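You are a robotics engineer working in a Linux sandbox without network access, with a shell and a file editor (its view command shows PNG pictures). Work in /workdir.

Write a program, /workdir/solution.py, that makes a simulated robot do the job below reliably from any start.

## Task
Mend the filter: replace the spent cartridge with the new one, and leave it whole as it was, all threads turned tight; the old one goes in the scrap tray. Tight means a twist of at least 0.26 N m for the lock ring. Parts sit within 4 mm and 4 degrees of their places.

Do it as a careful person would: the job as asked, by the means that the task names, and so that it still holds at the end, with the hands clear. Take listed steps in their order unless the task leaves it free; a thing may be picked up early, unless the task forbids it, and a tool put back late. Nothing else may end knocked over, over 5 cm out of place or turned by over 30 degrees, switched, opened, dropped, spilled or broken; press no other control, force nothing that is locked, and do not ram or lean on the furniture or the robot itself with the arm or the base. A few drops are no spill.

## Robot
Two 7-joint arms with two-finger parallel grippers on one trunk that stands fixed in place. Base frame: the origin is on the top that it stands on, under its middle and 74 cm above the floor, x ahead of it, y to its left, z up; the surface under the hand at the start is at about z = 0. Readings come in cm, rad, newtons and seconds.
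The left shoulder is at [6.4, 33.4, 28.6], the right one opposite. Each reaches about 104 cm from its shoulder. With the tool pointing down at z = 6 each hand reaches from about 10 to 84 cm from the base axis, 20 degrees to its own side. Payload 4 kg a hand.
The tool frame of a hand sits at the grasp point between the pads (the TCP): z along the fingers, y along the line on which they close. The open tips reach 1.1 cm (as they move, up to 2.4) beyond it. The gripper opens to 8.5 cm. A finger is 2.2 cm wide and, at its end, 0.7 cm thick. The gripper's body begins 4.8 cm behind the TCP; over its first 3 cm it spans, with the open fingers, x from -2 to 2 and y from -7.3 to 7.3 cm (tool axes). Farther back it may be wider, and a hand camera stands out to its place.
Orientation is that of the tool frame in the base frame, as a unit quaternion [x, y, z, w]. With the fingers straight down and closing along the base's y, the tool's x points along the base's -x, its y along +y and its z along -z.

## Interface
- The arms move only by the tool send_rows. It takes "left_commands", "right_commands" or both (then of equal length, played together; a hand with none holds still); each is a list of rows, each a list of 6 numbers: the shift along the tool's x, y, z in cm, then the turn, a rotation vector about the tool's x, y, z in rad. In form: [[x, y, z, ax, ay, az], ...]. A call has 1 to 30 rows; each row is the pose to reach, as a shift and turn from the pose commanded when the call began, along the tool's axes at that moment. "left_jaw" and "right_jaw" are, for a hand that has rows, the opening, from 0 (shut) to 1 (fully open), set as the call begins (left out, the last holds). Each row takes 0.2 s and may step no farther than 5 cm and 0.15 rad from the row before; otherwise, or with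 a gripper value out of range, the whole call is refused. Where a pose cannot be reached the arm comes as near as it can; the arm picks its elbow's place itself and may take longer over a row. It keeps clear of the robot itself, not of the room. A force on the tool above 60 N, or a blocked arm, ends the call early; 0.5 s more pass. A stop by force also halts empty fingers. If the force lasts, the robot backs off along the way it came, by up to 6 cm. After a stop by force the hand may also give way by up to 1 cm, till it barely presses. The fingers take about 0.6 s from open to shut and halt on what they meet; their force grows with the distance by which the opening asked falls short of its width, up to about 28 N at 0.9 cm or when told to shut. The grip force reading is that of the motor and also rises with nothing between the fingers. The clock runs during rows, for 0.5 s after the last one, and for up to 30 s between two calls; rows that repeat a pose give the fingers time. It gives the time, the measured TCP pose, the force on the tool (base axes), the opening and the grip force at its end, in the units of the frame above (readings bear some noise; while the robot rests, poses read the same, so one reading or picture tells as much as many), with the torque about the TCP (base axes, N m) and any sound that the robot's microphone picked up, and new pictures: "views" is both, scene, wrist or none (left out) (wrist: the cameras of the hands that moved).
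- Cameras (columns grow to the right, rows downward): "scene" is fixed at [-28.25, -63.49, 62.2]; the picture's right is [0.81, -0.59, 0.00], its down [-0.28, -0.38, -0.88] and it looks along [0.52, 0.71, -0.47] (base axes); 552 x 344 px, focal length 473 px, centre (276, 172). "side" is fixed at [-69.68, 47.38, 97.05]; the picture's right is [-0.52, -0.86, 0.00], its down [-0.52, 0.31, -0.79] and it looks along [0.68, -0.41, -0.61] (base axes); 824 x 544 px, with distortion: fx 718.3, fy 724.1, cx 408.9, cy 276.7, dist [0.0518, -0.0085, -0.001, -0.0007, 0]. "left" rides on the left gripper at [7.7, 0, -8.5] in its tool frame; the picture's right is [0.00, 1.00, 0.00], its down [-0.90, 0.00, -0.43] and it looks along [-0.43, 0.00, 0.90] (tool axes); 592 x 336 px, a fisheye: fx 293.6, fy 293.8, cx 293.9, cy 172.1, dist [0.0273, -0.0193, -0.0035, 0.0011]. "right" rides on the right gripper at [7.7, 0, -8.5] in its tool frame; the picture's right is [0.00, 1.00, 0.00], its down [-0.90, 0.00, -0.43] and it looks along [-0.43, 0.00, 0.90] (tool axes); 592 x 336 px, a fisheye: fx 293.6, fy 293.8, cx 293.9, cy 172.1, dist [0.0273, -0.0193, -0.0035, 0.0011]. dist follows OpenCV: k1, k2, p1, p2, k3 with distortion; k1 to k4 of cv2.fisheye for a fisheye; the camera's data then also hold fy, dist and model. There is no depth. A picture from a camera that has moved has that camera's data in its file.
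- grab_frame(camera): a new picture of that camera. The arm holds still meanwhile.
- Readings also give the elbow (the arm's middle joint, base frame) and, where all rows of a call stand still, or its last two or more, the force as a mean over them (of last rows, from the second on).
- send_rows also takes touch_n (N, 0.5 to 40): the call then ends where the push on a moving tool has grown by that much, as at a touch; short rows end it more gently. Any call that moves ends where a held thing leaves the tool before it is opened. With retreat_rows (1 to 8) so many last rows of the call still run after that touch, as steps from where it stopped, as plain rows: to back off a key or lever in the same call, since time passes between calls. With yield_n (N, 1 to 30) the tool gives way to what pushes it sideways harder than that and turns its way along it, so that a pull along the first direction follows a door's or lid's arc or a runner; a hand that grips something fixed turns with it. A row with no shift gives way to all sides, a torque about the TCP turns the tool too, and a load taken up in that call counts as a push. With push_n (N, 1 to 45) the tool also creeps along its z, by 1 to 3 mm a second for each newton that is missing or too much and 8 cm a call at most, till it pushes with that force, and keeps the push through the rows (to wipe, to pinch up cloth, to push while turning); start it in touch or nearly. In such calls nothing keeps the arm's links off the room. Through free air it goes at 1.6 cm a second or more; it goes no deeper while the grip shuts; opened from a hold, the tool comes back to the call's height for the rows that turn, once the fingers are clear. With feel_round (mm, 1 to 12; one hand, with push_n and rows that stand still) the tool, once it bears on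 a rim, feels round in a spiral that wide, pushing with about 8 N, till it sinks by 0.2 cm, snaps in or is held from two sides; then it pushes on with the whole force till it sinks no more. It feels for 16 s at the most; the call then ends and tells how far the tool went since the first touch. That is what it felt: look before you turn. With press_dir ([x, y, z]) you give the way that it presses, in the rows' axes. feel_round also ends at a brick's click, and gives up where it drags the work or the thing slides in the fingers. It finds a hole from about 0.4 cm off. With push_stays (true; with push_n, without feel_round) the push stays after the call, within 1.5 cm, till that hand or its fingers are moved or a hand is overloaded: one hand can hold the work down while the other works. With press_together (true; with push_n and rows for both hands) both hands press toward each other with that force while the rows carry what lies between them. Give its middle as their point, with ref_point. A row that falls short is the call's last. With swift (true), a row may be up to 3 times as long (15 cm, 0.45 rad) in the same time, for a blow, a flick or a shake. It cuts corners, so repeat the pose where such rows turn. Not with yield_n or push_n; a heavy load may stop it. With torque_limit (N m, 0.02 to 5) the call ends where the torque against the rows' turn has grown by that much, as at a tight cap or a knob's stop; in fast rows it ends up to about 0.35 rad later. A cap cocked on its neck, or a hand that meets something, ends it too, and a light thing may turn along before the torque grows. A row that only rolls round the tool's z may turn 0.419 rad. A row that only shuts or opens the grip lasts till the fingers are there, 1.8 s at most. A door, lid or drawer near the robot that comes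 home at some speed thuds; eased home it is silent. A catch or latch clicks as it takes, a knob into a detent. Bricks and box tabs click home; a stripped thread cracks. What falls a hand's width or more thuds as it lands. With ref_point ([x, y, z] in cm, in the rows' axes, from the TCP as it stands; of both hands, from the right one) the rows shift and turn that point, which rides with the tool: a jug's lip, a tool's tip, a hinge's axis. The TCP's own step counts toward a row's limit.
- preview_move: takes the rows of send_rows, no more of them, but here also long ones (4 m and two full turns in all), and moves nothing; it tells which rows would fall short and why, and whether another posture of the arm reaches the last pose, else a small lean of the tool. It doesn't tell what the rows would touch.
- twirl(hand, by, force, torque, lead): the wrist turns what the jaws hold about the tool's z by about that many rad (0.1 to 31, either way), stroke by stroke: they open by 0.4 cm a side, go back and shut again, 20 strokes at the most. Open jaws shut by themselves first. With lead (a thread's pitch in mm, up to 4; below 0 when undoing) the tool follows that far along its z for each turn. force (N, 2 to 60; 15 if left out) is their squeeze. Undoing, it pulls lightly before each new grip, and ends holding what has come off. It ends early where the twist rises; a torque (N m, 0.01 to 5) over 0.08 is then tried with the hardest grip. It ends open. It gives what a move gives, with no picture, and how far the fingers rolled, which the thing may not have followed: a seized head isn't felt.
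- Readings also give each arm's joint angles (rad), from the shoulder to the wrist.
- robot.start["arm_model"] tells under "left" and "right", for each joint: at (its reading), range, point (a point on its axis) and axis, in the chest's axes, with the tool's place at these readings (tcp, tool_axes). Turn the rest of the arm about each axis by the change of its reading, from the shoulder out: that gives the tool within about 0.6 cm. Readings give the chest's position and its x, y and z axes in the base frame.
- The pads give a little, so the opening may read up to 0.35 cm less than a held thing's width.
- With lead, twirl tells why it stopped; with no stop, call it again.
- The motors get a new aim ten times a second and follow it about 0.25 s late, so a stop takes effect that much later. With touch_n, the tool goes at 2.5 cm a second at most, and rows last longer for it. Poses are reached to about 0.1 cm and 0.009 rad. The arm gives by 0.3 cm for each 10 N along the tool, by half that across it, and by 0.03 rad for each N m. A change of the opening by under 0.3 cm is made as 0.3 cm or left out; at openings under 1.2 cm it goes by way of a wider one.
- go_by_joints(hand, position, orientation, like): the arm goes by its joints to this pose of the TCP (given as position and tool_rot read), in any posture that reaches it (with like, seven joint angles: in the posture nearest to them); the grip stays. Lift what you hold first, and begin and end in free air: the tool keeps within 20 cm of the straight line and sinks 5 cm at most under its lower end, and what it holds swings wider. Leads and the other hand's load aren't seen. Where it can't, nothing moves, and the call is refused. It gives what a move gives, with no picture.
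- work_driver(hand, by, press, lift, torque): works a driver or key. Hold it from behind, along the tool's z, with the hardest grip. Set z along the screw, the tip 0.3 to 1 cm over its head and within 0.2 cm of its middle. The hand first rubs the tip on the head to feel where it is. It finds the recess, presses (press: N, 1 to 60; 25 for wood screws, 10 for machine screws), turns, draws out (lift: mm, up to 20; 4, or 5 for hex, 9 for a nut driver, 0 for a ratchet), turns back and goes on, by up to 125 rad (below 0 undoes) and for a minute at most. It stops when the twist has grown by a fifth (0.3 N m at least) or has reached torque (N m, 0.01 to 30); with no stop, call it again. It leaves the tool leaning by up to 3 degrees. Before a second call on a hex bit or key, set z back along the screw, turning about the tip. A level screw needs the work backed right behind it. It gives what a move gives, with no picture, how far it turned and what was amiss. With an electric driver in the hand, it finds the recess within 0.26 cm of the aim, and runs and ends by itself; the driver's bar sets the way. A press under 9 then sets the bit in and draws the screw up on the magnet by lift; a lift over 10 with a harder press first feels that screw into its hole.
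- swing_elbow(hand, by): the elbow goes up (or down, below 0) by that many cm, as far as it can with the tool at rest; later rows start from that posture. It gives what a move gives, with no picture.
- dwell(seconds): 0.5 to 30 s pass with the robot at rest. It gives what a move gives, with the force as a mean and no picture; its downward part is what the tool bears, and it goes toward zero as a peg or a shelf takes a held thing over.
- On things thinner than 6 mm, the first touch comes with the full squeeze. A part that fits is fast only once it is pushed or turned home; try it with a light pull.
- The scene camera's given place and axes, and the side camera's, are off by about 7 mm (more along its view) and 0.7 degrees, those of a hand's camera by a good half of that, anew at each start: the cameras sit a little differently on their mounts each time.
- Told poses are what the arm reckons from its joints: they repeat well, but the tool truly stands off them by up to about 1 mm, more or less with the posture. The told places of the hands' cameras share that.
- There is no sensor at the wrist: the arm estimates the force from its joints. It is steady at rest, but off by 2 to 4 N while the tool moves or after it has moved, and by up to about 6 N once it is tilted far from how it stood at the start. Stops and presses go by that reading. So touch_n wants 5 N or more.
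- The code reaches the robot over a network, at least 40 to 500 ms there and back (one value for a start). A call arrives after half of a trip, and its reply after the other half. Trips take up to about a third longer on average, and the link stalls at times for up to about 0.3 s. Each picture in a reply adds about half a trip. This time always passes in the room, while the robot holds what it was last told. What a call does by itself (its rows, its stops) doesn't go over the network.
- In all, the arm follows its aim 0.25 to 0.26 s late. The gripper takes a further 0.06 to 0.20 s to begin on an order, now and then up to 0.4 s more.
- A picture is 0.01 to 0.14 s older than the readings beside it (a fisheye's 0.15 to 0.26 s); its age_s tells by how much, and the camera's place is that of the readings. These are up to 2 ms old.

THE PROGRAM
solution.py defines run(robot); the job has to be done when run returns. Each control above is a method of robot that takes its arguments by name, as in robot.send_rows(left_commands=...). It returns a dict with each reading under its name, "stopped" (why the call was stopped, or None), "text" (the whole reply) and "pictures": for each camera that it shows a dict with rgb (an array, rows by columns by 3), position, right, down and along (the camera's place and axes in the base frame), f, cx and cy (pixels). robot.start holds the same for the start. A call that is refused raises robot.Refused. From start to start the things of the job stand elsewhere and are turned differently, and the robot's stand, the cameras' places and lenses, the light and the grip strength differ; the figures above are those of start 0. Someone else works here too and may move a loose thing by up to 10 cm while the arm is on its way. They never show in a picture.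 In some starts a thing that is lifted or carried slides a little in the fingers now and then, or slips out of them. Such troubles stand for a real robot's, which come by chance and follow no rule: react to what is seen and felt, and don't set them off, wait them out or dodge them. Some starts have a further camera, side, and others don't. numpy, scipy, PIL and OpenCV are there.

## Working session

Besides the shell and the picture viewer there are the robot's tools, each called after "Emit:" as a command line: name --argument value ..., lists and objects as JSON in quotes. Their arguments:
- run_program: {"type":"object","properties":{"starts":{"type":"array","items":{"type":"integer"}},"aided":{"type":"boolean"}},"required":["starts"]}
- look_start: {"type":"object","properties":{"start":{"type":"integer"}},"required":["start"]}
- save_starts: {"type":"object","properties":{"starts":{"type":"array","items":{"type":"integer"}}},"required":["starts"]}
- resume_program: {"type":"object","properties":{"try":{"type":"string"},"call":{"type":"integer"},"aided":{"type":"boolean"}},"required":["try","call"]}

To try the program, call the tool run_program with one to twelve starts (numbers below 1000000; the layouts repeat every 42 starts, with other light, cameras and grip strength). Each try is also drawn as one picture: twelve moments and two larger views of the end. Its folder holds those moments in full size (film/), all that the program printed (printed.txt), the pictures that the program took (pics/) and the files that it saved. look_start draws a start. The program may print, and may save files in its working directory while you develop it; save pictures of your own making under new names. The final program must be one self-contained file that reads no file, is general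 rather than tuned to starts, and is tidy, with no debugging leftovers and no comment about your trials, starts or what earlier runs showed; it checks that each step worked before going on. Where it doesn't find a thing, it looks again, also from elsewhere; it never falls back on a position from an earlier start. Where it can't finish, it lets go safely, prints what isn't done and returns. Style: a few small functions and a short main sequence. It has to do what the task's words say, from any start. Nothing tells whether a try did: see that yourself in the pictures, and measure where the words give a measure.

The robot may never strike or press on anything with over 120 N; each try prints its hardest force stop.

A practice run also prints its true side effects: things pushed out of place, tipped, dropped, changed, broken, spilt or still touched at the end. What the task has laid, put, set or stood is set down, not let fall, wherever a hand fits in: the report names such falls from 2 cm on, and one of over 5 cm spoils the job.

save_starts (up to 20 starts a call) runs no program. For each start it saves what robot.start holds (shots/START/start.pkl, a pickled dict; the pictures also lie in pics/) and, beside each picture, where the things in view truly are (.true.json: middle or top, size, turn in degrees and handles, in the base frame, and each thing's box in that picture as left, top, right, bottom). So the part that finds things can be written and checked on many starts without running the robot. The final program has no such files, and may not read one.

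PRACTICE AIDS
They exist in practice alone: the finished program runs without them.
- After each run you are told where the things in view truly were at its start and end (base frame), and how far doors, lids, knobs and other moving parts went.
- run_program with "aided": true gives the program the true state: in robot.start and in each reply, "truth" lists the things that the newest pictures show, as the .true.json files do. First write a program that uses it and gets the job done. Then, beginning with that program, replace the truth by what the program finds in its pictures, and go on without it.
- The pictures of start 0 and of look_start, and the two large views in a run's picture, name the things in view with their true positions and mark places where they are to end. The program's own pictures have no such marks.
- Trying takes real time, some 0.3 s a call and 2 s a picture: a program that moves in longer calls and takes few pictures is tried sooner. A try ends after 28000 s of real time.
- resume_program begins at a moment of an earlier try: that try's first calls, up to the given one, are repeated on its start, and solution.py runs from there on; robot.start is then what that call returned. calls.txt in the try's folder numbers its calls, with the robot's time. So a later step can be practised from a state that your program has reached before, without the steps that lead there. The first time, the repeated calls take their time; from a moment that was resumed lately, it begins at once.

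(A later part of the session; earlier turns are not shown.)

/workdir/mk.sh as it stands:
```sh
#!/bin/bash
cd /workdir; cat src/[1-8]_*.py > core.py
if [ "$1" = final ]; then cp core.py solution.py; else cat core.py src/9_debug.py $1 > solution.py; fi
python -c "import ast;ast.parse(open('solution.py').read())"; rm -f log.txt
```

```bash
cd /workdir && cat src/2_vision.py; ./mk.sh; wc -l solution.py
```

```text
# ---------------------------------------------------------------- seeing

TONES = np.array([[1 / 3, 1, 1], [1 / 3, 0, -2], [1 / 3, -1, 1]])


class View:
    """A picture of a hand's fisheye camera as tones: the logarithms of brightness, warmth (red over blue)
    and redness (red and blue over green), each counted from that of the wooden table."""

    def __init__(self, picture, mount, wood=None):
        self.picture = picture
        self.focal = np.array([picture['f'], picture.get('fy', picture['f'])])
        self.middle = np.array([picture['cx'], picture['cy']])
        self.set_mount(mount)
        smooth = cv2.GaussianBlur(picture['rgb'].astype(np.float32), (0, 0), 0.8)
        self.tones = (np.log(smooth + 8) @ TONES).astype(np.float32)
        if wood is None:
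            below = self.sample(level(self.eye, 16, 0.5, 0)).reshape(-1, 3)
            wood = np.median(below[below[:, 1] > np.nanmedian(below[:, 1]) - 0.1], 0)
        self.wood = wood
        self.tones -= wood

    def set_mount(self, mount):
        """Corrects the camera's told place by a shift and a turn along its own axes."""
        told = np.array([self.picture[k] for k in ('right', 'down', 'along')]).T
        self.axes = told @ Rot.from_rotvec(mount[3:]).as_matrix()
        self.eye = self.picture['position'] + told @ mount[:3]

    def bend(self, angle):
        return angle * (1 + sum(k * angle ** (2 * i + 2) for i, k in enumerate(self.picture['dist'])))

    def pixels(self, points):
        local = (points - self.eye) @ self.axes
        radius = np.maximum(np.linalg.norm(local[..., :2], axis=-1), 1e-9)
        angle = np.arctan2(radius, local[..., 2])
        bent = np.where(angle < 1.3, self.bend(angle), 9.0)
        return local[..., :2] * (bent / radius)[..., None] * self.focal + self.middle

    def rays(self, pixels):
        flat = (pixels - self.middle) / self.focal
        bent = np.maximum(np.linalg.norm(flat, axis=-1), 1e-9)
        angles = np.linspace(0, 1.3, 400)
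        angle = np.interp(bent, self.bend(angles), angles)
        local = np.concatenate([flat * (np.sin(angle) / bent)[..., None], np.cos(angle)[..., None]], -1)
        return local @ self.axes.T

    def sample(self, points):
        """The tones at a 2-d array of points; NaN outside of the picture."""
        return cv2.remap(self.tones, self.pixels(points).astype(np.float32), None, cv2.INTER_LINEAR,
                         borderValue=(np.nan,) * 3)


def likeness(tone, colour):
    """From 0 to 1: how near the tones are to a colour, whatever the light on it."""
    spread = np.array([0.12 + 0.2 * abs(colour[0]), 0.13])
    return np.nan_to_num(np.exp(-(((tone[..., 1:] - colour) / spread) ** 2).sum(-1))) * (tone[..., 0] > -0.9)


def is_wood(tone):
    light, warm, red = np.moveaxis(tone, -1, 0)
    return (light > -0.9) & (warm > -0.24) & (warm < 0.18) & (np.abs(red) < 0.15)


def is_red(tone):
    return (tone[..., 2] > 0.3) & (tone[..., 1] > 0)


def outline(part, pose, eye):
    """Points on a part's round outline as seen from the eye, with their outward and onward directions."""
    axis, outward = tilt(pose).apply(UP), tilt(pose).apply([heading(a) for a in range(0, 360, 4)])
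    top = pose[:3] + axis * part.edge + outward * part.radius
    wall_shows = ((eye - top) * outward).sum(1) > 0
    return top - np.outer(wall_shows, axis) * part.wall, outward, np.cross(axis, outward)


def edges(view, part, pose, span):
    """The pixels where the picture has an edge near the outline, and which of them can be trusted."""
    points, outward, _ = outline(part, pose, view.eye)
    steps, pitch = np.linspace(-span - 0.3, span + 0.3, 71, retstep=True)
    tone = view.sample(points[:, None] + outward[:, None] * steps[:, None])
    blur = max(0.04, span / 10) / pitch
    shades = np.exp(tone @ np.linalg.inv(TONES))
    slope = ndimage.gaussian_filter1d(shades / shades.mean(1, keepdims=True), blur, 1, 1, mode='nearest')
    size = np.nan_to_num(np.linalg.norm(slope, axis=-1)) * blur * 2.5
    like = likeness(tone, part.colour)
    inside, outside = (np.roll(like, int(way * max(0.2, span / 5) / pitch), 1) for way in (1, -1))
    merit = np.tanh(2 * size) * (0.1 + inside) * (1.5 - outside) * np.exp(-(steps / span) ** 2 / 2)
    peaks = (size > np.roll(size, 1, 1)) & (size >= np.roll(size, -1, 1)) & (np.abs(steps) <= span)
    rows, best = np.arange(len(points)), np.argmax(merit * peaks, 1)
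    before, peak, after = (size[rows, best + i] for i in (-1, 0, 1))
    shift = (after - before) / np.maximum(2 * (2 * peak - before - after), 1e-6)
    found = points + outward * (steps[best] + np.clip(shift, -1, 1) * pitch)[:, None]
    return view.pixels(found), peaks[rows, best] & (peak > 0.05) & (inside[rows, best] > 0.15)


def misses(view, part, pose, pixels):
    """By how much the lines of sight through these pixels miss the outline."""
    points, _, onward = outline(part, pose, view.eye)
    normal = np.cross(view.rays(pixels), onward)
    return ((points - view.eye) * normal).sum(1) / np.linalg.norm(normal, axis=1)


def fit(views, part, guess, doubt, spans=(0.5, 0.25, 0.15)):
    """The place and lean that fit the outline best, and the share of the outline that was seen there.
    Entries of the guess and its doubt beyond the fifth are a correction of the camera's mount."""
    guess, doubt = np.array(guess, float), np.array(doubt, float)
    state = np.zeros(len(guess))

    def errors(state):
        values = guess + state * doubt
        for view in views if len(values) > 5 else ():
            view.set_mount(values[5:])
        gaps = [misses(view, part, values, pixels)[good] for view, (pixels, good) in zip(views, seen)]
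        scaled = np.concatenate(gaps) / (span / 6)
        return np.r_[np.sign(scaled) * np.sqrt(np.log1p(scaled ** 2)), state]

    for span in spans:
        seen = [edges(view, part, guess + state * doubt, span) for view in views]
        state = least_squares(errors, state, max_nfev=12).x
        left = errors(state)[:-len(state)]
    return guess + state * doubt, (np.abs(left) < 1.5).sum() / (90 * len(views))


def edge_flow(tone):
    """A complex number for each cell: up to 1 in size on an edge, at twice the angle of the edge's normal."""
    slope = np.nan_to_num(sum(ndimage.gaussian_filter(tone, (1, 1, 0), order) * unit
                              for order, unit in (((1, 0, 0), 1), ((0, 1, 0), 1j))))
    return (slope ** 2).sum(-1) / ((np.abs(slope) ** 2).sum(-1) + 0.03 ** 2)


def mean_under(image, mask, normal=0):
    """The mean of an image under a mask laid at each cell; of an edge flow, its share along this normal."""
    return fftconvolve(image, (mask * np.exp(-2j * normal))[::-1, ::-1] / mask.sum(), 'same').real


def search(view, part, near, half, z):
    """How well and where the picture shows the part about this place, with its underside at this height."""
    cell = 0.15 if part.radius < 5 else 0.25
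    grid = level(near, half + part.radius + 1, cell, z + part.edge)
    tone = view.sample(grid)
    around = level((0, 0), cell * round((part.radius + 1) / cell), cell, 0) @ [1, 1j, 0]
    rim = np.exp(-((np.abs(around) - part.radius) / cell) ** 2)
    face = (np.abs(around) < part.radius) & (np.abs(around) > part.radius * 0.65)
    score = np.maximum(mean_under(edge_flow(tone), rim, np.angle(around)), 0)
    score *= mean_under(likeness(tone, part.colour), face) * (from_place(near, grid) < half)
    best = np.unravel_index(np.argmax(score), score.shape)
    return score[best], np.r_[grid[best][:2], z, 0, 0]


def search_toppled(view, part, near, half, z):
    """A cartridge on its side shows two straight flanks, and its band between two stretches of its own colour."""
    grid, around = level(near, half + 5, 0.2, z + part.grip), level((0, 0), 4.4, 0.2, 0)
    flow, top = edge_flow(view.sample(grid)), view.sample(grid + UP * 1.7)
    coloured, banded = likeness(top, part.colour), likeness(top, part.band)
    found = []
    for turn in range(0, 360, 8):
        along, across = around @ heading(turn), np.abs(around @ heading(turn + 90))
        flanks = np.exp(-((across - 2.1 - 0.07 * along) / 0.3) ** 2) * (np.abs(along + 1) < 3)
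        score = mean_under(flow, flanks, np.radians(turn + 90)).clip(0) * (from_place(near, grid) < half)
        for image, start, end in ((coloured, -3.6, 0), (banded, 0.5, 1.4), (coloured, 1.8, 2.6)):
            score *= np.sqrt(mean_under(image, (along > start) & (along < end) & (across < 1.2)).clip(0))
        best = np.unravel_index(np.argmax(score), score.shape)
        found.append((score[best], *at(grid[best], z), 0, 0, turn))
    score, *pose = max(found)
    return score, np.array(pose)


def is_hollow(view, pose):
    """Tells the filter's empty neck, which has an inner edge, from the smooth top of the new cartridge."""
    circles = [tilt(pose).apply([heading(a) * radius + UP * NEW.edge for a in range(0, 360, 10)])
               for radius in np.linspace(1.7, 2.2, 6)]
    unevenness = np.ptp(view.sample(pose[:3] + circles)[..., 0], axis=0)
    return abs(pose[2] - NEW.seat) < 4 and np.percentile(unevenness, 65) > 0.11


def has_knob(view, part, pose):
    """Tells the lid, by its blue knob, from the sieve."""
    top = pose[:3] + tilt(pose).apply(UP) * (part.edge - LID.edge + KNOB_TOP)
    return np.median(view.sample(top + level((0, 0), 0.8, 0.4, 0))[..., 1]) < (PALE[0] + BLUE[0]) / 2


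def turn_of(view, part, pose):
    """The direction of a part's tab or spokes, or NaN if the marks by which it is known don't show."""
    if part in (LID, SIEVE) and has_knob(view, part, pose) != (part is LID):
        return np.nan
    if part is NEW and is_hollow(view, pose):
        return np.nan
    if not part.spokes:
        return 0.0
    count, height, start, end, beside, contrast = part.spokes
    along, across = np.meshgrid(np.linspace(start, end, 12), np.linspace(-beside, beside, 19))
    patch = np.stack([along, across, np.full_like(along, height)], -1).reshape(-1, 3)
    points = np.array([(tilt(pose) * about_vertical(angle)).apply(patch) for angle in range(360)])
    profile = view.sample(pose[:3] + points)[..., 0].reshape(360, 19, 12).mean(2)
    sharpness = np.sqrt(np.nan_to_num(np.diff(profile) ** 2) @ np.hanning(20)[1:-1]).reshape(count, -1).mean(0)
    sharpness = ndimage.gaussian_filter1d(sharpness, 6 / count, mode='wrap')
    return float(np.argmax(sharpness)) if sharpness.max() - np.median(sharpness) > contrast else np.nan


def settle(view, part, pose, z):
    """Takes a pose as level at this height, if it is so within what one picture can tell."""
    top = pose[:3] + tilt(pose).apply(UP) * part.edge
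    sight = top - view.eye
    if tilt(pose).magnitude() > 0.4 / part.radius or abs(pose[2] - z) > 0.1 * np.linalg.norm(sight) / part.radius:
        return pose
    return np.r_[at(top + sight * (z + part.edge - top[2]) / sight[2], z), 0, 0]


def locate(view, part, near, half, z, least_score=0.25):
    """The part's pose, if the picture shows it about here with its underside at this height."""
    if part.lying:
        score, pose = search_toppled(view, part, near, half, z)
        return pose if score > 0.78 * least_score else None
    score, guess = search(view, part, near, half, z)
    if score < least_score:
        return None
    flat, flat_share = fit([view], part, guess, (0.5, 0.5, 0, 0, 0))
    free, free_share = fit([view], part, guess, (0.5, 0.5, 1, 0.1, 0.1), (0.8, 0.5, 0.25, 0.15))
    if max(flat_share, free_share) < 0.45:
        return None
    pose = flat if flat_share > 0.75 * free_share else settle(view, part, free, z)
    return np.r_[pose, turn_of(view, part, pose)]


def recognise(view, part, near, half, z):
    """The part's pose, if the picture clearly shows both its outline and its marks."""
    pose = locate(view, part, near, half, z, 0.45)
    return pose if pose is not None and np.isfinite(pose[5]) and abs(pose[2] - z) < 3 else None


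def locate_tray(view, near):
    """The middle of the red tray's floor, or None."""
    grid = level(near, 24, 0.25, TRAY_RIM)
    labels, count = ndimage.label(ndimage.binary_opening(is_red(view.sample(grid)), np.ones((3, 3))))
    found = []
    for label in range(1, count + 1):
        middle, sides, _ = cv2.minAreaRect(grid[labels == label][:, :2].astype(np.float32))
        if 10 < min(sides) < 13.5 and 12 < max(sides) < 15.5:
            found.append(at(middle, TRAY_FLOOR))
    return min(found, key=lambda place: from_place(near, place), default=None)
1139 solution.py
```

Emit:
run_program --starts '[81,82,83,85,86,87,88,89,90,92,93,94]' --aided true

```text
start 81: the program ran to its end; ended at 426 s after 148 calls; force stops 0; side effects: none; picture: runs/048_start81/film.png
truly, at the start (base frame, cm): new cartridge middle [5.7, -17.0, 4.3], turned -41.0 degrees; grit sieve middle [16.5, 3.0, 16.6], turned -90.0 degrees; filter lid middle [16.5, 3.0, 18.9], turned -90.0 degrees; scrap top [16.5, 19.5, 0.4], turned -90.0 degrees; leaflet middle [45.4, -2.9, 13.3], turned -90.0 degrees; water filter middle [15.0, 3.0, 8.6], turned -90.0 degrees
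truly, at the end (base frame, cm): new cartridge middle [5.7, -17.0, 4.3], turned -41.0 degrees; grit sieve middle [33.1, 27.9, 1.0], turned -90.0 degrees; filter lid middle [23.9, -13.0, 2.0], turned -90.0 degrees; lock ring middle [2.2, 7.5, 0.9], turned -115.0 degrees; spent cartridge middle [16.4, 3.0, 11.0], turned -90.0 degrees; scrap top [16.5, 19.5, 0.4], turned -90.0 degrees; water filter middle [15.0, 3.0, 8.6], turned -90.0 degrees; scrap tray middle [16.5, 19.5, 1.3], turned -90.0 degrees; wiper frame middle [11.0, 44.5, 3.0], turned -90.0 degrees; strainer basket middle [25.0, 44.5, 3.7], turned -90.0 degrees; juice beaker middle [-2.0, 44.5, 3.5], turned -90.0 degrees; leaflet middle [47.9, 57.0, 13.3], turned -90.0 degrees; pusher middle [28.0, 56.0, 4.5], turned -90.0 degrees; leaflet middle [45.4, -2.9, 13.3], turned -90.0 degrees
Looking again: the lock ring is not in the fingers
Looking again: stopped in row 11 (right hand): the force on the tool changed by as much as was asked; the commanded pose now lies on the row's line, as far along as the tool got
Looking again: stopped in row 8 (right hand): the force on the tool changed by as much as was asked; the commanded pose now lies on the row's line, as far along as the tool got
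Looking again: stopped in row 9 (right hand): the force on the tool changed by as much as was asked; the commanded pose now lies on the row's line, as far along as the tool got
Looking again: stopped in row 9 (right hand): the force on the tool changed by as much as was asked; the commanded pose now lies on the row's line, as far along as the tool got
Stopped: the pose is out of reach. Not done: undo the lock ring; put the spent cartridge in the tray; put the new cartridge in; put the lock ring on; turn the lock ring tight; put the sieve back; put the lid back

start 82: the program ran to its end; ended at 711 s after 283 calls; force stops 0; side effects: none; picture: runs/048_start82/film.png
truly, at the start (base frame, cm): new cartridge middle [7.3, -12.5, 4.3], turned 158.0 degrees; grit sieve middle [16.5, 3.0, 16.6], turned -90.0 degrees; filter lid middle [16.5, 3.0, 18.9], turned -90.0 degrees; scrap top [16.5, 19.5, 0.4], turned -90.0 degrees; leaflet middle [47.9, 57.0, 13.3], turned -90.0 degrees; leaflet middle [37.2, -3.0, 13.3], turned -85.0 degrees; strainer basket middle [25.0, 44.5, 3.7], turned -90.0 degrees; pusher middle [28.0, 56.0, 4.5], turned -90.0 degrees; water filter middle [15.0, 3.0, 8.6], turned -90.0 degrees
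truly, at the end (base frame, cm): new cartridge middle [16.4, 3.3, 11.0], turned 85.0 degrees; grit sieve middle [16.3, 3.4, 16.6], turned -152.0 degrees; filter lid middle [16.4, 3.4, 18.9], turned -90.0 degrees; spent cartridge middle [16.3, 20.0, 4.7], turned 148.0 degrees; scrap top [16.5, 19.5, 0.4], turned -90.0 degrees; juice bottle middle [31.5, -46.5, 6.4], turned -90.0 degrees; leaflet middle [47.9, 57.0, 13.3], turned -90.0 degrees; juice bottle middle [31.5, -55.0, 6.4], turned -90.0 degrees; juice bottle middle [23.5, -46.5, 6.4], turned -90.0 degrees; juice bottle middle [23.5, -55.0, 6.4], turned -90.0 degrees; pusher middle [28.0, 56.0, 4.5], turned -90.0 degrees; strainer basket middle [25.0, 44.5, 3.7], turned -90.0 degrees; juice bottle middle [15.5, -46.5, 6.4], turned -90.0 degrees; juice bottle middle [15.5, -55.0, 6.4], turned -90.0 degrees
The filter is mended.

start 83: the program ran to its end; ended at 711 s after 282 calls; force stops 0; side effects: none; picture: runs/048_start83/film.png
truly, at the start (base frame, cm): new cartridge middle [15.3, -15.1, 4.3], turned 74.0 degrees; grit sieve middle [16.5, 3.0, 16.6], turned -90.0 degrees; filter lid middle [16.5, 3.0, 18.9], turned -90.0 degrees; scrap top [16.5, 19.5, 0.4], turned -90.0 degrees; leaflet middle [40.4, -14.2, 13.3], turned -92.0 degrees; water filter middle [15.0, 3.0, 8.6], turned -90.0 degrees
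truly, at the end (base frame, cm): new cartridge middle [16.3, 3.2, 11.0], turned 84.0 degrees; grit sieve middle [16.3, 3.3, 16.6], turned -90.0 degrees; filter lid middle [16.2, 3.5, 18.9], turned -90.0 degrees; lock ring middle [16.3, 3.2, 13.3], turned -113.0 degrees; spent cartridge middle [16.3, 19.6, 4.7], turned -120.0 degrees; scrap top [16.5, 19.5, 0.4], turned -90.0 degrees; juice bottle middle [31.5, -46.5, 6.4], turned -90.0 degrees; leaflet middle [47.9, 57.0, 13.3], turned -90.0 degrees; juice bottle middle [31.5, -55.0, 6.4], turned -90.0 degrees; juice bottle middle [23.5, -46.5, 6.4], turned -90.0 degrees; juice bottle middle [23.5, -55.0, 6.4], turned -90.0 degrees; pusher middle [28.0, 56.0, 4.5], turned -90.0 degrees; strainer basket middle [25.0, 44.5, 3.7], turned -90.0 degrees; juice bottle middle [15.5, -46.5, 6.4], turned -90.0 degrees; juice bottle middle [15.5, -55.0, 6.4], turned -90.0 degrees
The filter is mended.

start 85: the program ran to its end; ended at 728 s after 282 calls; force stops 0; side effects: none; picture: runs/048_start85/film.png
truly, at the start (base frame, cm): new cartridge middle [5.4, -11.5, 4.3], turned -36.0 degrees; grit sieve middle [16.5, 3.0, 16.6], turned -90.0 degrees; filter lid middle [16.5, 3.0, 18.9], turned -90.0 degrees; scrap top [16.5, 19.5, 0.4], turned -90.0 degrees; leaflet middle [39.4, -12.1, 13.3], turned -83.0 degrees; water filter middle [15.0, 3.0, 8.6], turned -90.0 degrees; strainer basket middle [25.0, 44.5, 3.7], turned -90.0 degrees; scrap tray middle [16.5, 19.5, 1.3], turned -90.0 degrees; leaflet middle [47.9, 57.0, 13.3], turned -90.0 degrees; pusher middle [28.0, 56.0, 4.5], turned -90.0 degrees
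truly, at the end (base frame, cm): new cartridge middle [16.3, 3.0, 11.0], turned -92.0 degrees; grit sieve middle [16.4, 3.1, 16.6], turned -91.0 degrees; filter lid middle [16.4, 2.9, 18.9], turned -90.0 degrees; spent cartridge middle [16.6, 19.3, 4.7], turned -119.0 degrees; scrap top [16.5, 19.5, 0.4], turned -90.0 degrees; juice bottle middle [31.5, -46.5, 6.4], turned -90.0 degrees; juice bottle middle [31.5, -55.0, 6.4], turned -90.0 degrees; leaflet middle [47.9, 57.0, 13.3], turned -90.0 degrees; juice bottle middle [23.5, -46.5, 6.4], turned -90.0 degrees; juice bottle middle [23.5, -55.0, 6.4], turned -90.0 degrees; pusher middle [28.0, 56.0, 4.5], turned -90.0 degrees; strainer basket middle [25.0, 44.5, 3.7], turned -90.0 degrees; juice bottle middle [15.5, -46.5, 6.4], turned -90.0 degrees; juice bottle middle [15.5, -55.0, 6.4], turned -90.0 degrees
The filter is mended.

start 86: the program ran to its end; ended at 725 s after 292 calls; force stops 0; side effects: none; picture: runs/048_start86/film.png
truly, at the start (base frame, cm): new cartridge middle [18.5, -11.5, 4.3], turned -39.0 degrees; grit sieve middle [21.5, 3.0, 16.6], turned -90.0 degrees; filter lid middle [21.5, 3.0, 18.9], turned -90.0 degrees; scrap top [21.5, 19.5, 0.4], turned -90.0 degrees; leaflet middle [44.3, 1.7, 13.3], turned -81.0 degrees; water filter middle [20.0, 3.0, 8.6], turned -90.0 degrees; scrap tray middle [21.5, 19.5, 1.3], turned -90.0 degrees; strainer basket middle [30.0, 44.5, 3.7], turned -90.0 degrees
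truly, at the end (base frame, cm): new cartridge middle [21.5, 3.1, 11.0], turned -92.0 degrees; grit sieve middle [21.4, 3.0, 16.6], turned -90.0 degrees; filter lid middle [21.5, 3.1, 18.9], turned -89.0 degrees; spent cartridge middle [21.5, 19.5, 4.7], turned -91.0 degrees; scrap top [21.5, 19.5, 0.4], turned -90.0 degrees; juice bottle middle [36.5, -46.5, 6.4], turned -90.0 degrees; juice bottle middle [28.5, -46.5, 6.4], turned -90.0 degrees; juice bottle middle [36.5, -55.0, 6.4], turned -90.0 degrees; juice bottle middle [28.5, -55.0, 6.4], turned -90.0 degrees; juice bottle middle [20.5, -46.5, 6.4], turned -90.0 degrees; pusher middle [33.0, 56.0, 4.5], turned -90.0 degrees; leaflet middle [52.9, 57.0, 13.3], turned -90.0 degrees; strainer basket middle [30.0, 44.5, 3.7], turned -90.0 degrees; juice bottle middle [20.5, -55.0, 6.4], turned -90.0 degrees
The filter is mended.

start 87: the program ran to its end; ended at 929 s after 321 calls; force stops 0; side effects: none; picture: runs/048_start87/film.png
truly, at the start (base frame, cm): new cartridge middle [17.2, -18.8, 4.3], turned -69.0 degrees; grit sieve middle [21.5, 3.0, 16.6], turned -90.0 degrees; filter lid middle [21.5, 3.0, 18.9], turned -90.0 degrees; scrap top [21.5, 19.5, 0.4], turned -90.0 degrees; leaflet middle [47.1, -11.8, 13.3], turned -72.0 degrees; water filter middle [20.0, 3.0, 8.6], turned -90.0 degrees; scrap tray middle [21.5, 19.5, 1.3], turned -90.0 degrees; strainer basket middle [30.0, 44.5, 3.7], turned -90.0 degrees
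truly, at the end (base frame, cm): new cartridge middle [21.4, 3.1, 11.0], turned 87.0 degrees; grit sieve middle [21.5, 3.2, 16.6], turned -86.0 degrees; filter lid middle [21.5, 3.2, 18.9], turned -96.0 degrees; spent cartridge middle [21.6, 19.6, 4.7], turned -89.0 degrees; scrap top [21.5, 19.5, 0.4], turned -90.0 degrees; juice bottle middle [36.5, -46.5, 6.4], turned -90.0 degrees; juice bottle middle [28.5, -46.5, 6.4], turned -90.0 degrees; juice bottle middle [36.5, -55.0, 6.4], turned -90.0 degrees; juice bottle middle [28.5, -55.0, 6.4], turned -90.0 degrees; juice bottle middle [20.5, -46.5, 6.4], turned -90.0 degrees; pusher middle [33.0, 56.0, 4.5], turned -90.0 degrees; strainer basket middle [30.0, 44.5, 3.7], turned -90.0 degrees; leaflet middle [52.8, 57.0, 13.3], turned -90.0 degrees; juice bottle middle [20.5, -55.0, 6.4], turned -90.0 degrees
Looking again: the lock ring is not in the fingers
Looking again: stopped in row 6 (left hand): the held thing left the tool; the commanded pose is now the measured one
Looking again: the sieve is not where it was
The filter is mended.

start 88: the program ran to its end; ended at 774 s after 297 calls; force stops 0; side effects: none; picture: runs/048_start88/film.png
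truly, at the start (base frame, cm): new cartridge middle [9.4, -13.5, 4.3], turned 35.0 degrees; grit sieve middle [16.5, 3.0, 16.6], turned -90.0 degrees; filter lid middle [16.5, 3.0, 18.9], turned -90.0 degrees; scrap top [16.5, 19.5, 0.4], turned -90.0 degrees; leaflet middle [45.2, -4.1, 13.3], turned -96.0 degrees; leaflet middle [47.8, 57.0, 13.3], turned -90.0 degrees; strainer basket middle [25.0, 44.5, 3.7], turned -90.0 degrees; water filter middle [15.0, 3.0, 8.6], turned -90.0 degrees
truly, at the end (base frame, cm): new cartridge middle [16.4, 3.1, 11.0], turned 87.0 degrees; grit sieve middle [16.3, 3.1, 16.6], turned -90.0 degrees; filter lid middle [16.2, 3.0, 18.9], turned -94.0 degrees; spent cartridge middle [16.4, 19.4, 4.7], turned 150.0 degrees; scrap top [16.5, 19.5, 0.4], turned -90.0 degrees; juice bottle middle [31.5, -46.5, 6.4], turned -90.0 degrees; leaflet middle [47.8, 57.0, 13.3], turned -90.0 degrees; juice bottle middle [31.5, -55.0, 6.4], turned -90.0 degrees; juice bottle middle [23.5, -46.5, 6.4], turned -90.0 degrees; juice bottle middle [23.5, -55.0, 6.4], turned -90.0 degrees; pusher middle [28.0, 56.0, 4.5], turned -90.0 degrees; strainer basket middle [25.0, 44.5, 3.7], turned -90.0 degrees; juice bottle middle [15.5, -46.5, 6.4], turned -90.0 degrees; juice bottle middle [15.5, -55.0, 6.4], turned -90.0 degrees
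The filter is mended.

start 89: the program ran to its end; ended at 741 s after 298 calls; force stops 0; side effects: none; picture: runs/048_start89/film.png
truly, at the start (base frame, cm): new cartridge middle [1.3, -12.5, 4.3], turned 99.0 degrees; grit sieve middle [16.5, 3.0, 16.6], turned -90.0 degrees; filter lid middle [16.5, 3.0, 18.9], turned -90.0 degrees; scrap top [16.5, 19.5, 0.4], turned -90.0 degrees; leaflet middle [38.6, -10.0, 13.3], turned -89.0 degrees; water filter middle [15.0, 3.0, 8.6], turned -90.0 degrees; scrap tray middle [16.5, 19.5, 1.3], turned -90.0 degrees
truly, at the end (base frame, cm): new cartridge middle [16.4, 3.0, 11.0], turned 86.0 degrees; grit sieve middle [16.5, 3.2, 16.6], turned -89.0 degrees; filter lid middle [16.5, 3.3, 18.9], turned -91.0 degrees; spent cartridge middle [16.5, 19.6, 4.7], turned 149.0 degrees; scrap top [16.5, 19.5, 0.4], turned -90.0 degrees; juice bottle middle [31.5, -46.5, 6.4], turned -90.0 degrees; juice bottle middle [31.5, -55.0, 6.4], turned -90.0 degrees; leaflet middle [47.8, 57.0, 13.3], turned -90.0 degrees; juice bottle middle [23.5, -46.5, 6.4], turned -90.0 degrees; juice bottle middle [23.5, -55.0, 6.4], turned -90.0 degrees; pusher middle [28.0, 56.0, 4.5], turned -90.0 degrees; strainer basket middle [25.0, 44.5, 3.7], turned -90.0 degrees; juice bottle middle [15.5, -46.5, 6.4], turned -90.0 degrees; juice bottle middle [15.5, -55.0, 6.4], turned -90.0 degrees
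Looking again: the new cartridge is not where it was
The filter is mended.

start 90: the program ran to its end; ended at 945 s after 357 calls; force stops 0; side effects: none; picture: runs/048_start90/film.png
truly, at the start (base frame, cm): new cartridge middle [14.5, -14.8, 4.3], turned 150.0 degrees; grit sieve middle [16.5, 3.0, 16.6], turned -90.0 degrees; filter lid middle [16.5, 3.0, 18.9], turned -90.0 degrees; scrap top [16.5, 19.5, 0.4], turned -90.0 degrees; leaflet middle [36.9, 5.0, 13.3], turned -85.0 degrees; water filter middle [15.0, 3.0, 8.6], turned -90.0 degrees
truly, at the end (base frame, cm): new cartridge middle [16.5, 3.1, 11.0], turned -91.0 degrees; grit sieve middle [16.4, 3.1, 16.6], turned -90.0 degrees; filter lid middle [16.5, 3.1, 18.9], turned -90.0 degrees; spent cartridge middle [16.5, 19.6, 4.7], turned -119.0 degrees; scrap top [16.5, 19.5, 0.4], turned -90.0 degrees; juice bottle middle [31.5, -46.5, 6.4], turned -90.0 degrees; leaflet middle [47.9, 57.0, 13.3], turned -90.0 degrees; juice bottle middle [31.5, -55.0, 6.4], turned -90.0 degrees; juice bottle middle [23.5, -46.5, 6.4], turned -90.0 degrees; juice bottle middle [23.5, -55.0, 6.4], turned -90.0 degrees; pusher middle [28.0, 56.0, 4.5], turned -90.0 degrees; strainer basket middle [25.0, 44.5, 3.7], turned -90.0 degrees; juice bottle middle [15.5, -46.5, 6.4], turned -90.0 degrees; juice bottle middle [15.5, -55.0, 6.4], turned -90.0 degrees
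Looking again: stopped in row 5 (left hand): the held thing left the tool; the commanded pose is now the measured one
Looking again: the new cartridge did not come down in its place
The filter is mended.

start 92: the program ran to its end; ended at 746 s after 295 calls; force stops 0; side effects: none; picture: runs/048_start92/film.png
truly, at the start (base frame, cm): new cartridge middle [15.2, -10.9, 4.3], turned 44.0 degrees; grit sieve middle [16.5, 3.0, 16.6], turned -90.0 degrees; filter lid middle [16.5, 3.0, 18.9], turned -90.0 degrees; scrap top [16.5, 19.5, 0.4], turned -90.0 degrees; leaflet middle [45.6, -6.1, 13.3], turned -84.0 degrees; water filter middle [15.0, 3.0, 8.6], turned -90.0 degrees
truly, at the end (base frame, cm): new cartridge middle [16.5, 3.1, 11.0], turned 88.0 degrees; grit sieve middle [16.5, 3.0, 16.6], turned -89.0 degrees; filter lid middle [16.5, 3.1, 18.9], turned -91.0 degrees; spent cartridge middle [16.4, 19.5, 4.7], turned -120.0 degrees; scrap top [16.5, 19.5, 0.4], turned -90.0 degrees; juice bottle middle [31.5, -46.5, 6.4], turned -90.0 degrees; leaflet middle [47.9, 57.0, 13.3], turned -90.0 degrees; juice bottle middle [31.5, -55.0, 6.4], turned -90.0 degrees; juice bottle middle [23.5, -46.5, 6.4], turned -90.0 degrees; juice bottle middle [23.5, -55.0, 6.4], turned -90.0 degrees; pusher middle [28.0, 56.0, 4.5], turned -90.0 degrees; strainer basket middle [25.0, 44.5, 3.7], turned -90.0 degrees; juice bottle middle [15.5, -46.5, 6.4], turned -90.0 degrees; juice bottle middle [15.5, -55.0, 6.4], turned -90.0 degrees
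The filter is mended.

start 93: the program ran to its end; ended at 760 s after 297 calls; force stops 0; side effects: none; picture: runs/048_start93/film.png
truly, at the start (base frame, cm): new cartridge middle [13.2, -20.3, 4.3], turned -90.0 degrees; grit sieve middle [16.5, 3.0, 16.6], turned -90.0 degrees; filter lid middle [16.5, 3.0, 18.9], turned -90.0 degrees; scrap top [16.5, 19.5, 0.4], turned -90.0 degrees; leaflet middle [38.8, 0.6, 13.3], turned -97.0 degrees; water filter middle [15.0, 3.0, 8.6], turned -90.0 degrees; scrap tray middle [16.5, 19.5, 1.3], turned -90.0 degrees; strainer basket middle [25.0, 44.5, 3.7], turned -90.0 degrees
truly, at the end (base frame, cm): new cartridge middle [16.5, 2.9, 11.0], turned -91.0 degrees; grit sieve middle [16.6, 3.0, 16.6], turned -90.0 degrees; filter lid middle [16.6, 3.1, 18.9], turned -90.0 degrees; spent cartridge middle [16.4, 19.6, 4.7], turned 150.0 degrees; scrap top [16.5, 19.5, 0.4], turned -90.0 degrees; juice bottle middle [31.5, -46.5, 6.4], turned -90.0 degrees; juice bottle middle [31.5, -55.0, 6.4], turned -90.0 degrees; leaflet middle [47.9, 57.0, 13.3], turned -90.0 degrees; juice bottle middle [23.5, -46.5, 6.4], turned -90.0 degrees; juice bottle middle [23.5, -55.0, 6.4], turned -90.0 degrees; pusher middle [28.0, 56.0, 4.5], turned -90.0 degrees; strainer basket middle [25.0, 44.5, 3.7], turned -90.0 degrees; juice bottle middle [15.5, -46.5, 6.4], turned -90.0 degrees; juice bottle middle [15.5, -55.0, 6.4], turned -90.0 degrees
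The filter is mended.

start 94: the program ran to its end; ended at 845 s after 347 calls; force stops 0; side effects: none; picture: runs/048_start94/film.png
truly, at the start (base frame, cm): new cartridge middle [22.4, -17.8, 4.3], turned 60.0 degrees; grit sieve middle [21.5, 3.0, 16.6], turned -90.0 degrees; filter lid middle [21.5, 3.0, 18.9], turned -90.0 degrees; spent cartridge middle [21.5, 3.0, 11.0], turned -90.0 degrees; scrap top [21.5, 19.5, 0.4], turned -90.0 degrees; leaflet middle [48.9, -12.7, 13.3], turned -80.0 degrees; water filter middle [20.0, 3.0, 8.6], turned -90.0 degrees; strainer basket middle [30.0, 44.5, 3.7], turned -90.0 degrees; leaflet middle [52.9, 57.0, 13.3], turned -90.0 degrees; pusher middle [33.0, 56.0, 4.5], turned -90.0 degrees
truly, at the end (base frame, cm): new cartridge middle [21.5, 3.2, 11.0], turned 87.0 degrees; grit sieve middle [21.5, 3.1, 16.6], turned -89.0 degrees; filter lid middle [21.5, 3.1, 18.9], turned -90.0 degrees; spent cartridge middle [21.6, 19.5, 4.7], turned -90.0 degrees; scrap top [21.5, 19.5, 0.4], turned -90.0 degrees; juice bottle middle [36.5, -46.5, 6.4], turned -90.0 degrees; juice bottle middle [28.5, -46.5, 6.4], turned -90.0 degrees; juice bottle middle [36.5, -55.0, 6.4], turned -90.0 degrees; juice bottle middle [28.5, -55.0, 6.4], turned -90.0 degrees; juice bottle middle [20.5, -46.5, 6.4], turned -90.0 degrees; pusher middle [33.0, 56.0, 4.5], turned -90.0 degrees; leaflet middle [52.9, 57.0, 13.3], turned -90.0 degrees; strainer basket middle [30.0, 44.5, 3.7], turned -90.0 degrees; juice bottle middle [20.5, -55.0, 6.4], turned -90.0 degrees
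Looking again: the new cartridge did not come down in its place
Looking again: the new cartridge did not come down in its place
The filter is mended.
```

```bash
cd /workdir; cut -c1-200 runs/048_start81/log.txt | tail -60; ls runs/048_start81
```

```text
  20.0   v006 lid [16.57  2.97 16.9 ] tilt 0 turn 0 err [ 0.07 -0.03  0.  ] tilt 0 yaw -90.0 
  48.5   v012 lid [16.44  3.14 16.9 ] tilt 0 turn 0 err [-0.06  0.14  0.  ] tilt 0 yaw -90.0 
  48.5   v012 new [  5.75 -17.05   0.  ] tilt 0 turn 137 err [ 0.05 -0.05  0.  ] tilt 0 yaw -41.0 
  64.0 WAY lid aside right yaw -15 -15 pitch 0 w 2.95 goal [ 24. -13.   0.] room 4.0 previews 1
  65.3   v013 lid [16.59  2.98 16.9 ] tilt 0 turn 0 err [ 0.09 -0.02  0.  ] tilt 0 yaw -90.0 
  68.5   v014 lid [16.59  2.95 16.9 ] tilt 0 turn 0 err [ 0.09 -0.05  0.  ] tilt 0 yaw -90.0 
  71.2   v015 lid [16.6   2.95 16.9 ] tilt 0 turn 0 err [ 0.1  -0.05  0.  ] tilt 0 yaw -90.0 
  81.3   hang lid used [0. 0. 0.] true [-0.18  0.03 -0.06] 0
  94.0   stop send_rows right [ 24.07 -12.98   4.3 ] w 2.97 stopped in row 10 (right hand): the force on the tool changed by as much as was asked; the 
  98.5   v017 lid [ 24.03 -13.01   0.  ] tilt 0 turn 0 err [ 0.13 -0.01  0.  ] tilt 0 yaw -90.0 
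 104.5   v018 sie [16.55  3.02 15.6 ] tilt 0 turn 30 err [ 0.05  0.02 -0.  ] tilt 0 yaw -90.0 
 113.6 WAY sieve aside left yaw 45 45 pitch 0 w 1.76 goal [33. 28.  0.] room 4.1 previews 1
 115.0   v019 sie [16.44  3.14 15.6 ] tilt 0 turn 29 err [-0.06  0.14 -0.  ] tilt 0 yaw -90.0 
 118.3   v020 sie [16.43  3.1  15.6 ] tilt 0 turn 30 err [-0.07  0.1  -0.  ] tilt 0 yaw -90.0 
 121.0   v021 sie [16.4   3.11 15.6 ] tilt 0 turn 30 err [-0.1   0.11 -0.  ] tilt 0 yaw -90.0 
 132.1   hang sie used [0. 0. 0.] true [ 0.06 -0.04  0.02] 1
 145.3   stop send_rows left [33.04 27.99  3.13] w 1.75 stopped in row 10 (left hand): the force on the tool changed by as much as was asked; the  
 149.8   v023 sie [32.97 28.    0.  ] tilt 0 turn 30 err [-0.13  0.1   0.  ] tilt 0 yaw -90.0 
 175.3   v025 loc [16.62  3.01 12.4 ] tilt 0 turn 0 err [0.12 0.01 0.  ] tilt 0 yaw -90.0 
 183.4 WAY lock ring aside right yaw 15 45 pitch 0 w 5.9 goal [-2. 17.  0.] room 3.0 previews 1
 185.0   v026 loc [16.58  2.96 12.4 ] tilt 0 turn 0 err [ 0.08 -0.04  0.  ] tilt 0 yaw -90.0 
 189.6   v027 loc [16.58  2.94 12.4 ] tilt 0 turn 0 err [ 0.08 -0.06  0.  ] tilt 0 yaw -90.0 
 192.4   v028 loc [16.56  2.97 12.4 ] tilt 0 turn 0 err [ 0.06 -0.03  0.  ] tilt 0 yaw -90.0 
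 250.2   stop twirl right [16.51  3.01 15.78] w 5.87 it has come off its thread and is still held -11.17
 258.4   hang loc used [0. 0. 0.] true [-0.05 -0.07 -0.21] 1
 261.5   stop send_rows right [-2.03 17.   23.92] w 3.46 stopped in row 4 (right hand): the held thing left the tool; the commanded pose is now the 
 278.2   v030 loc [2.94 7.73 0.29] tilt 13 turn 0 err [0.74 0.23 0.29] tilt 180 yaw -115.0 BAD
 298.1 WAY lock ring aside right yaw -135 -75 pitch 0,-0.2 w 5.9 goal [-1. 14.  0.] room -2.4 previews 3
 300.5   v031 loc [2.34 7.66 0.29] tilt 0 turn 0 err [0.14 0.16 0.29] tilt 180 yaw -115.0 
 309.6   stop send_rows right [ 2.91  8.91 10.82] w 8.48 stopped in row 11 (right hand): the force on the tool changed by as much as was asked; the 
 333.6   v033 loc [2.39 7.68 0.29] tilt 0 turn 0 err [0.19 0.18 0.29] tilt 180 yaw -115.0 
 335.7 WAY lock ring aside right yaw -135 -135 pitch 0,-0.4 w 5.9 goal [-5. 14.  0.] room -1.4 previews 1
 337.9   v034 loc [2.8  7.79 0.5 ] tilt 13 turn 0 err [0.6  0.29 0.5 ] tilt 180 yaw -115.0 BAD
 345.0   stop send_rows right [ 7.14 12.58 14.62] w 8.51 stopped in row 8 (right hand): the force on the tool changed by as much as was asked; the  
 390.9   v037 loc [2.28 7.55 0.5 ] tilt 0 turn 0 err [0.08 0.05 0.5 ] tilt 180 yaw -115.0 BAD
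 397.1 WAY lock ring aside right yaw -135 -135 pitch 0,-0.4 w 5.9 goal [-5. 14.  0.] room -1.6 previews 1
 399.3   v038 loc [2.67 7.7  0.2 ] tilt 12 turn 0 err [0.47 0.2  0.2 ] tilt 180 yaw -115.0 BAD
 406.3   stop send_rows right [ 6.76 12.37 14.63] w 8.51 stopped in row 9 (right hand): the force on the tool changed by as much as was asked; the  
 411.9   v039 loc [2.27 7.54 0.2 ] tilt 0 turn 0 err [0.07 0.04 0.2 ] tilt 180 yaw -115.0 
 414.0 WAY lock ring aside right yaw -135 -135 pitch 0,-0.4 w 5.9 goal [-5. 14.  0.] room -1.6 previews 1
 416.3   v040 loc [2.71 7.64 0.4 ] tilt 15 turn 0 err [0.51 0.14 0.4 ] tilt 180 yaw -115.0 BAD
 423.4   stop send_rows right [ 6.8  12.8  14.27] w 8.48 stopped in row 9 (right hand): the force on the tool changed by as much as was asked; the  
calls.txt
film
film.png
log.txt
pics
printed.txt
solution.py
v001_right_calibrate_x.pkl
v002_right_calibrate_x.pkl
v003_right_calibrate_x.pkl
v004_right_calibrate_x.pkl
v005_right_calibrate_x.pkl
v006_right_calibrate_x.pkl
v007_left_calibrate_x.pkl
v008_left_calibrate_x.pkl
v009_left_calibrate_x.pkl
v010_left_calibrate_x.pkl
v011_left_calibrate_x.pkl
v012_left_calibrate_x.pkl
v013_right_see_lid.pkl
v014_right_see_lid.pkl
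v015_right_see_lid.pkl
v016_right_hang_lid.pkl
v017_right_see_lid.pkl
v018_right_viewsof_x.pkl
v019_left_see_sie.pkl
v020_left_see_sie.pkl
v021_left_see_sie.pkl
v022_left_hang_sie.pkl
v023_left_see_sie.pkl
v024_left_viewsof_x.pkl
v025_right_viewsof_x.pkl
v026_right_see_loc.pkl
v027_right_see_loc.pkl
v028_right_see_loc.pkl
v029_right_hang_loc.pkl
v030_right_viewsof_x.pkl
v031_right_see_loc.pkl
v032_right_viewsof_x.pkl
v033_right_viewsof_x.pkl
v034_right_see_loc.pkl
v035_right_viewsof_x.pkl
v036_left_viewsof_x.pkl
v037_right_viewsof_x.pkl
v038_right_see_loc.pkl
v039_right_viewsof_x.pkl
v040_right_see_loc.pkl
```

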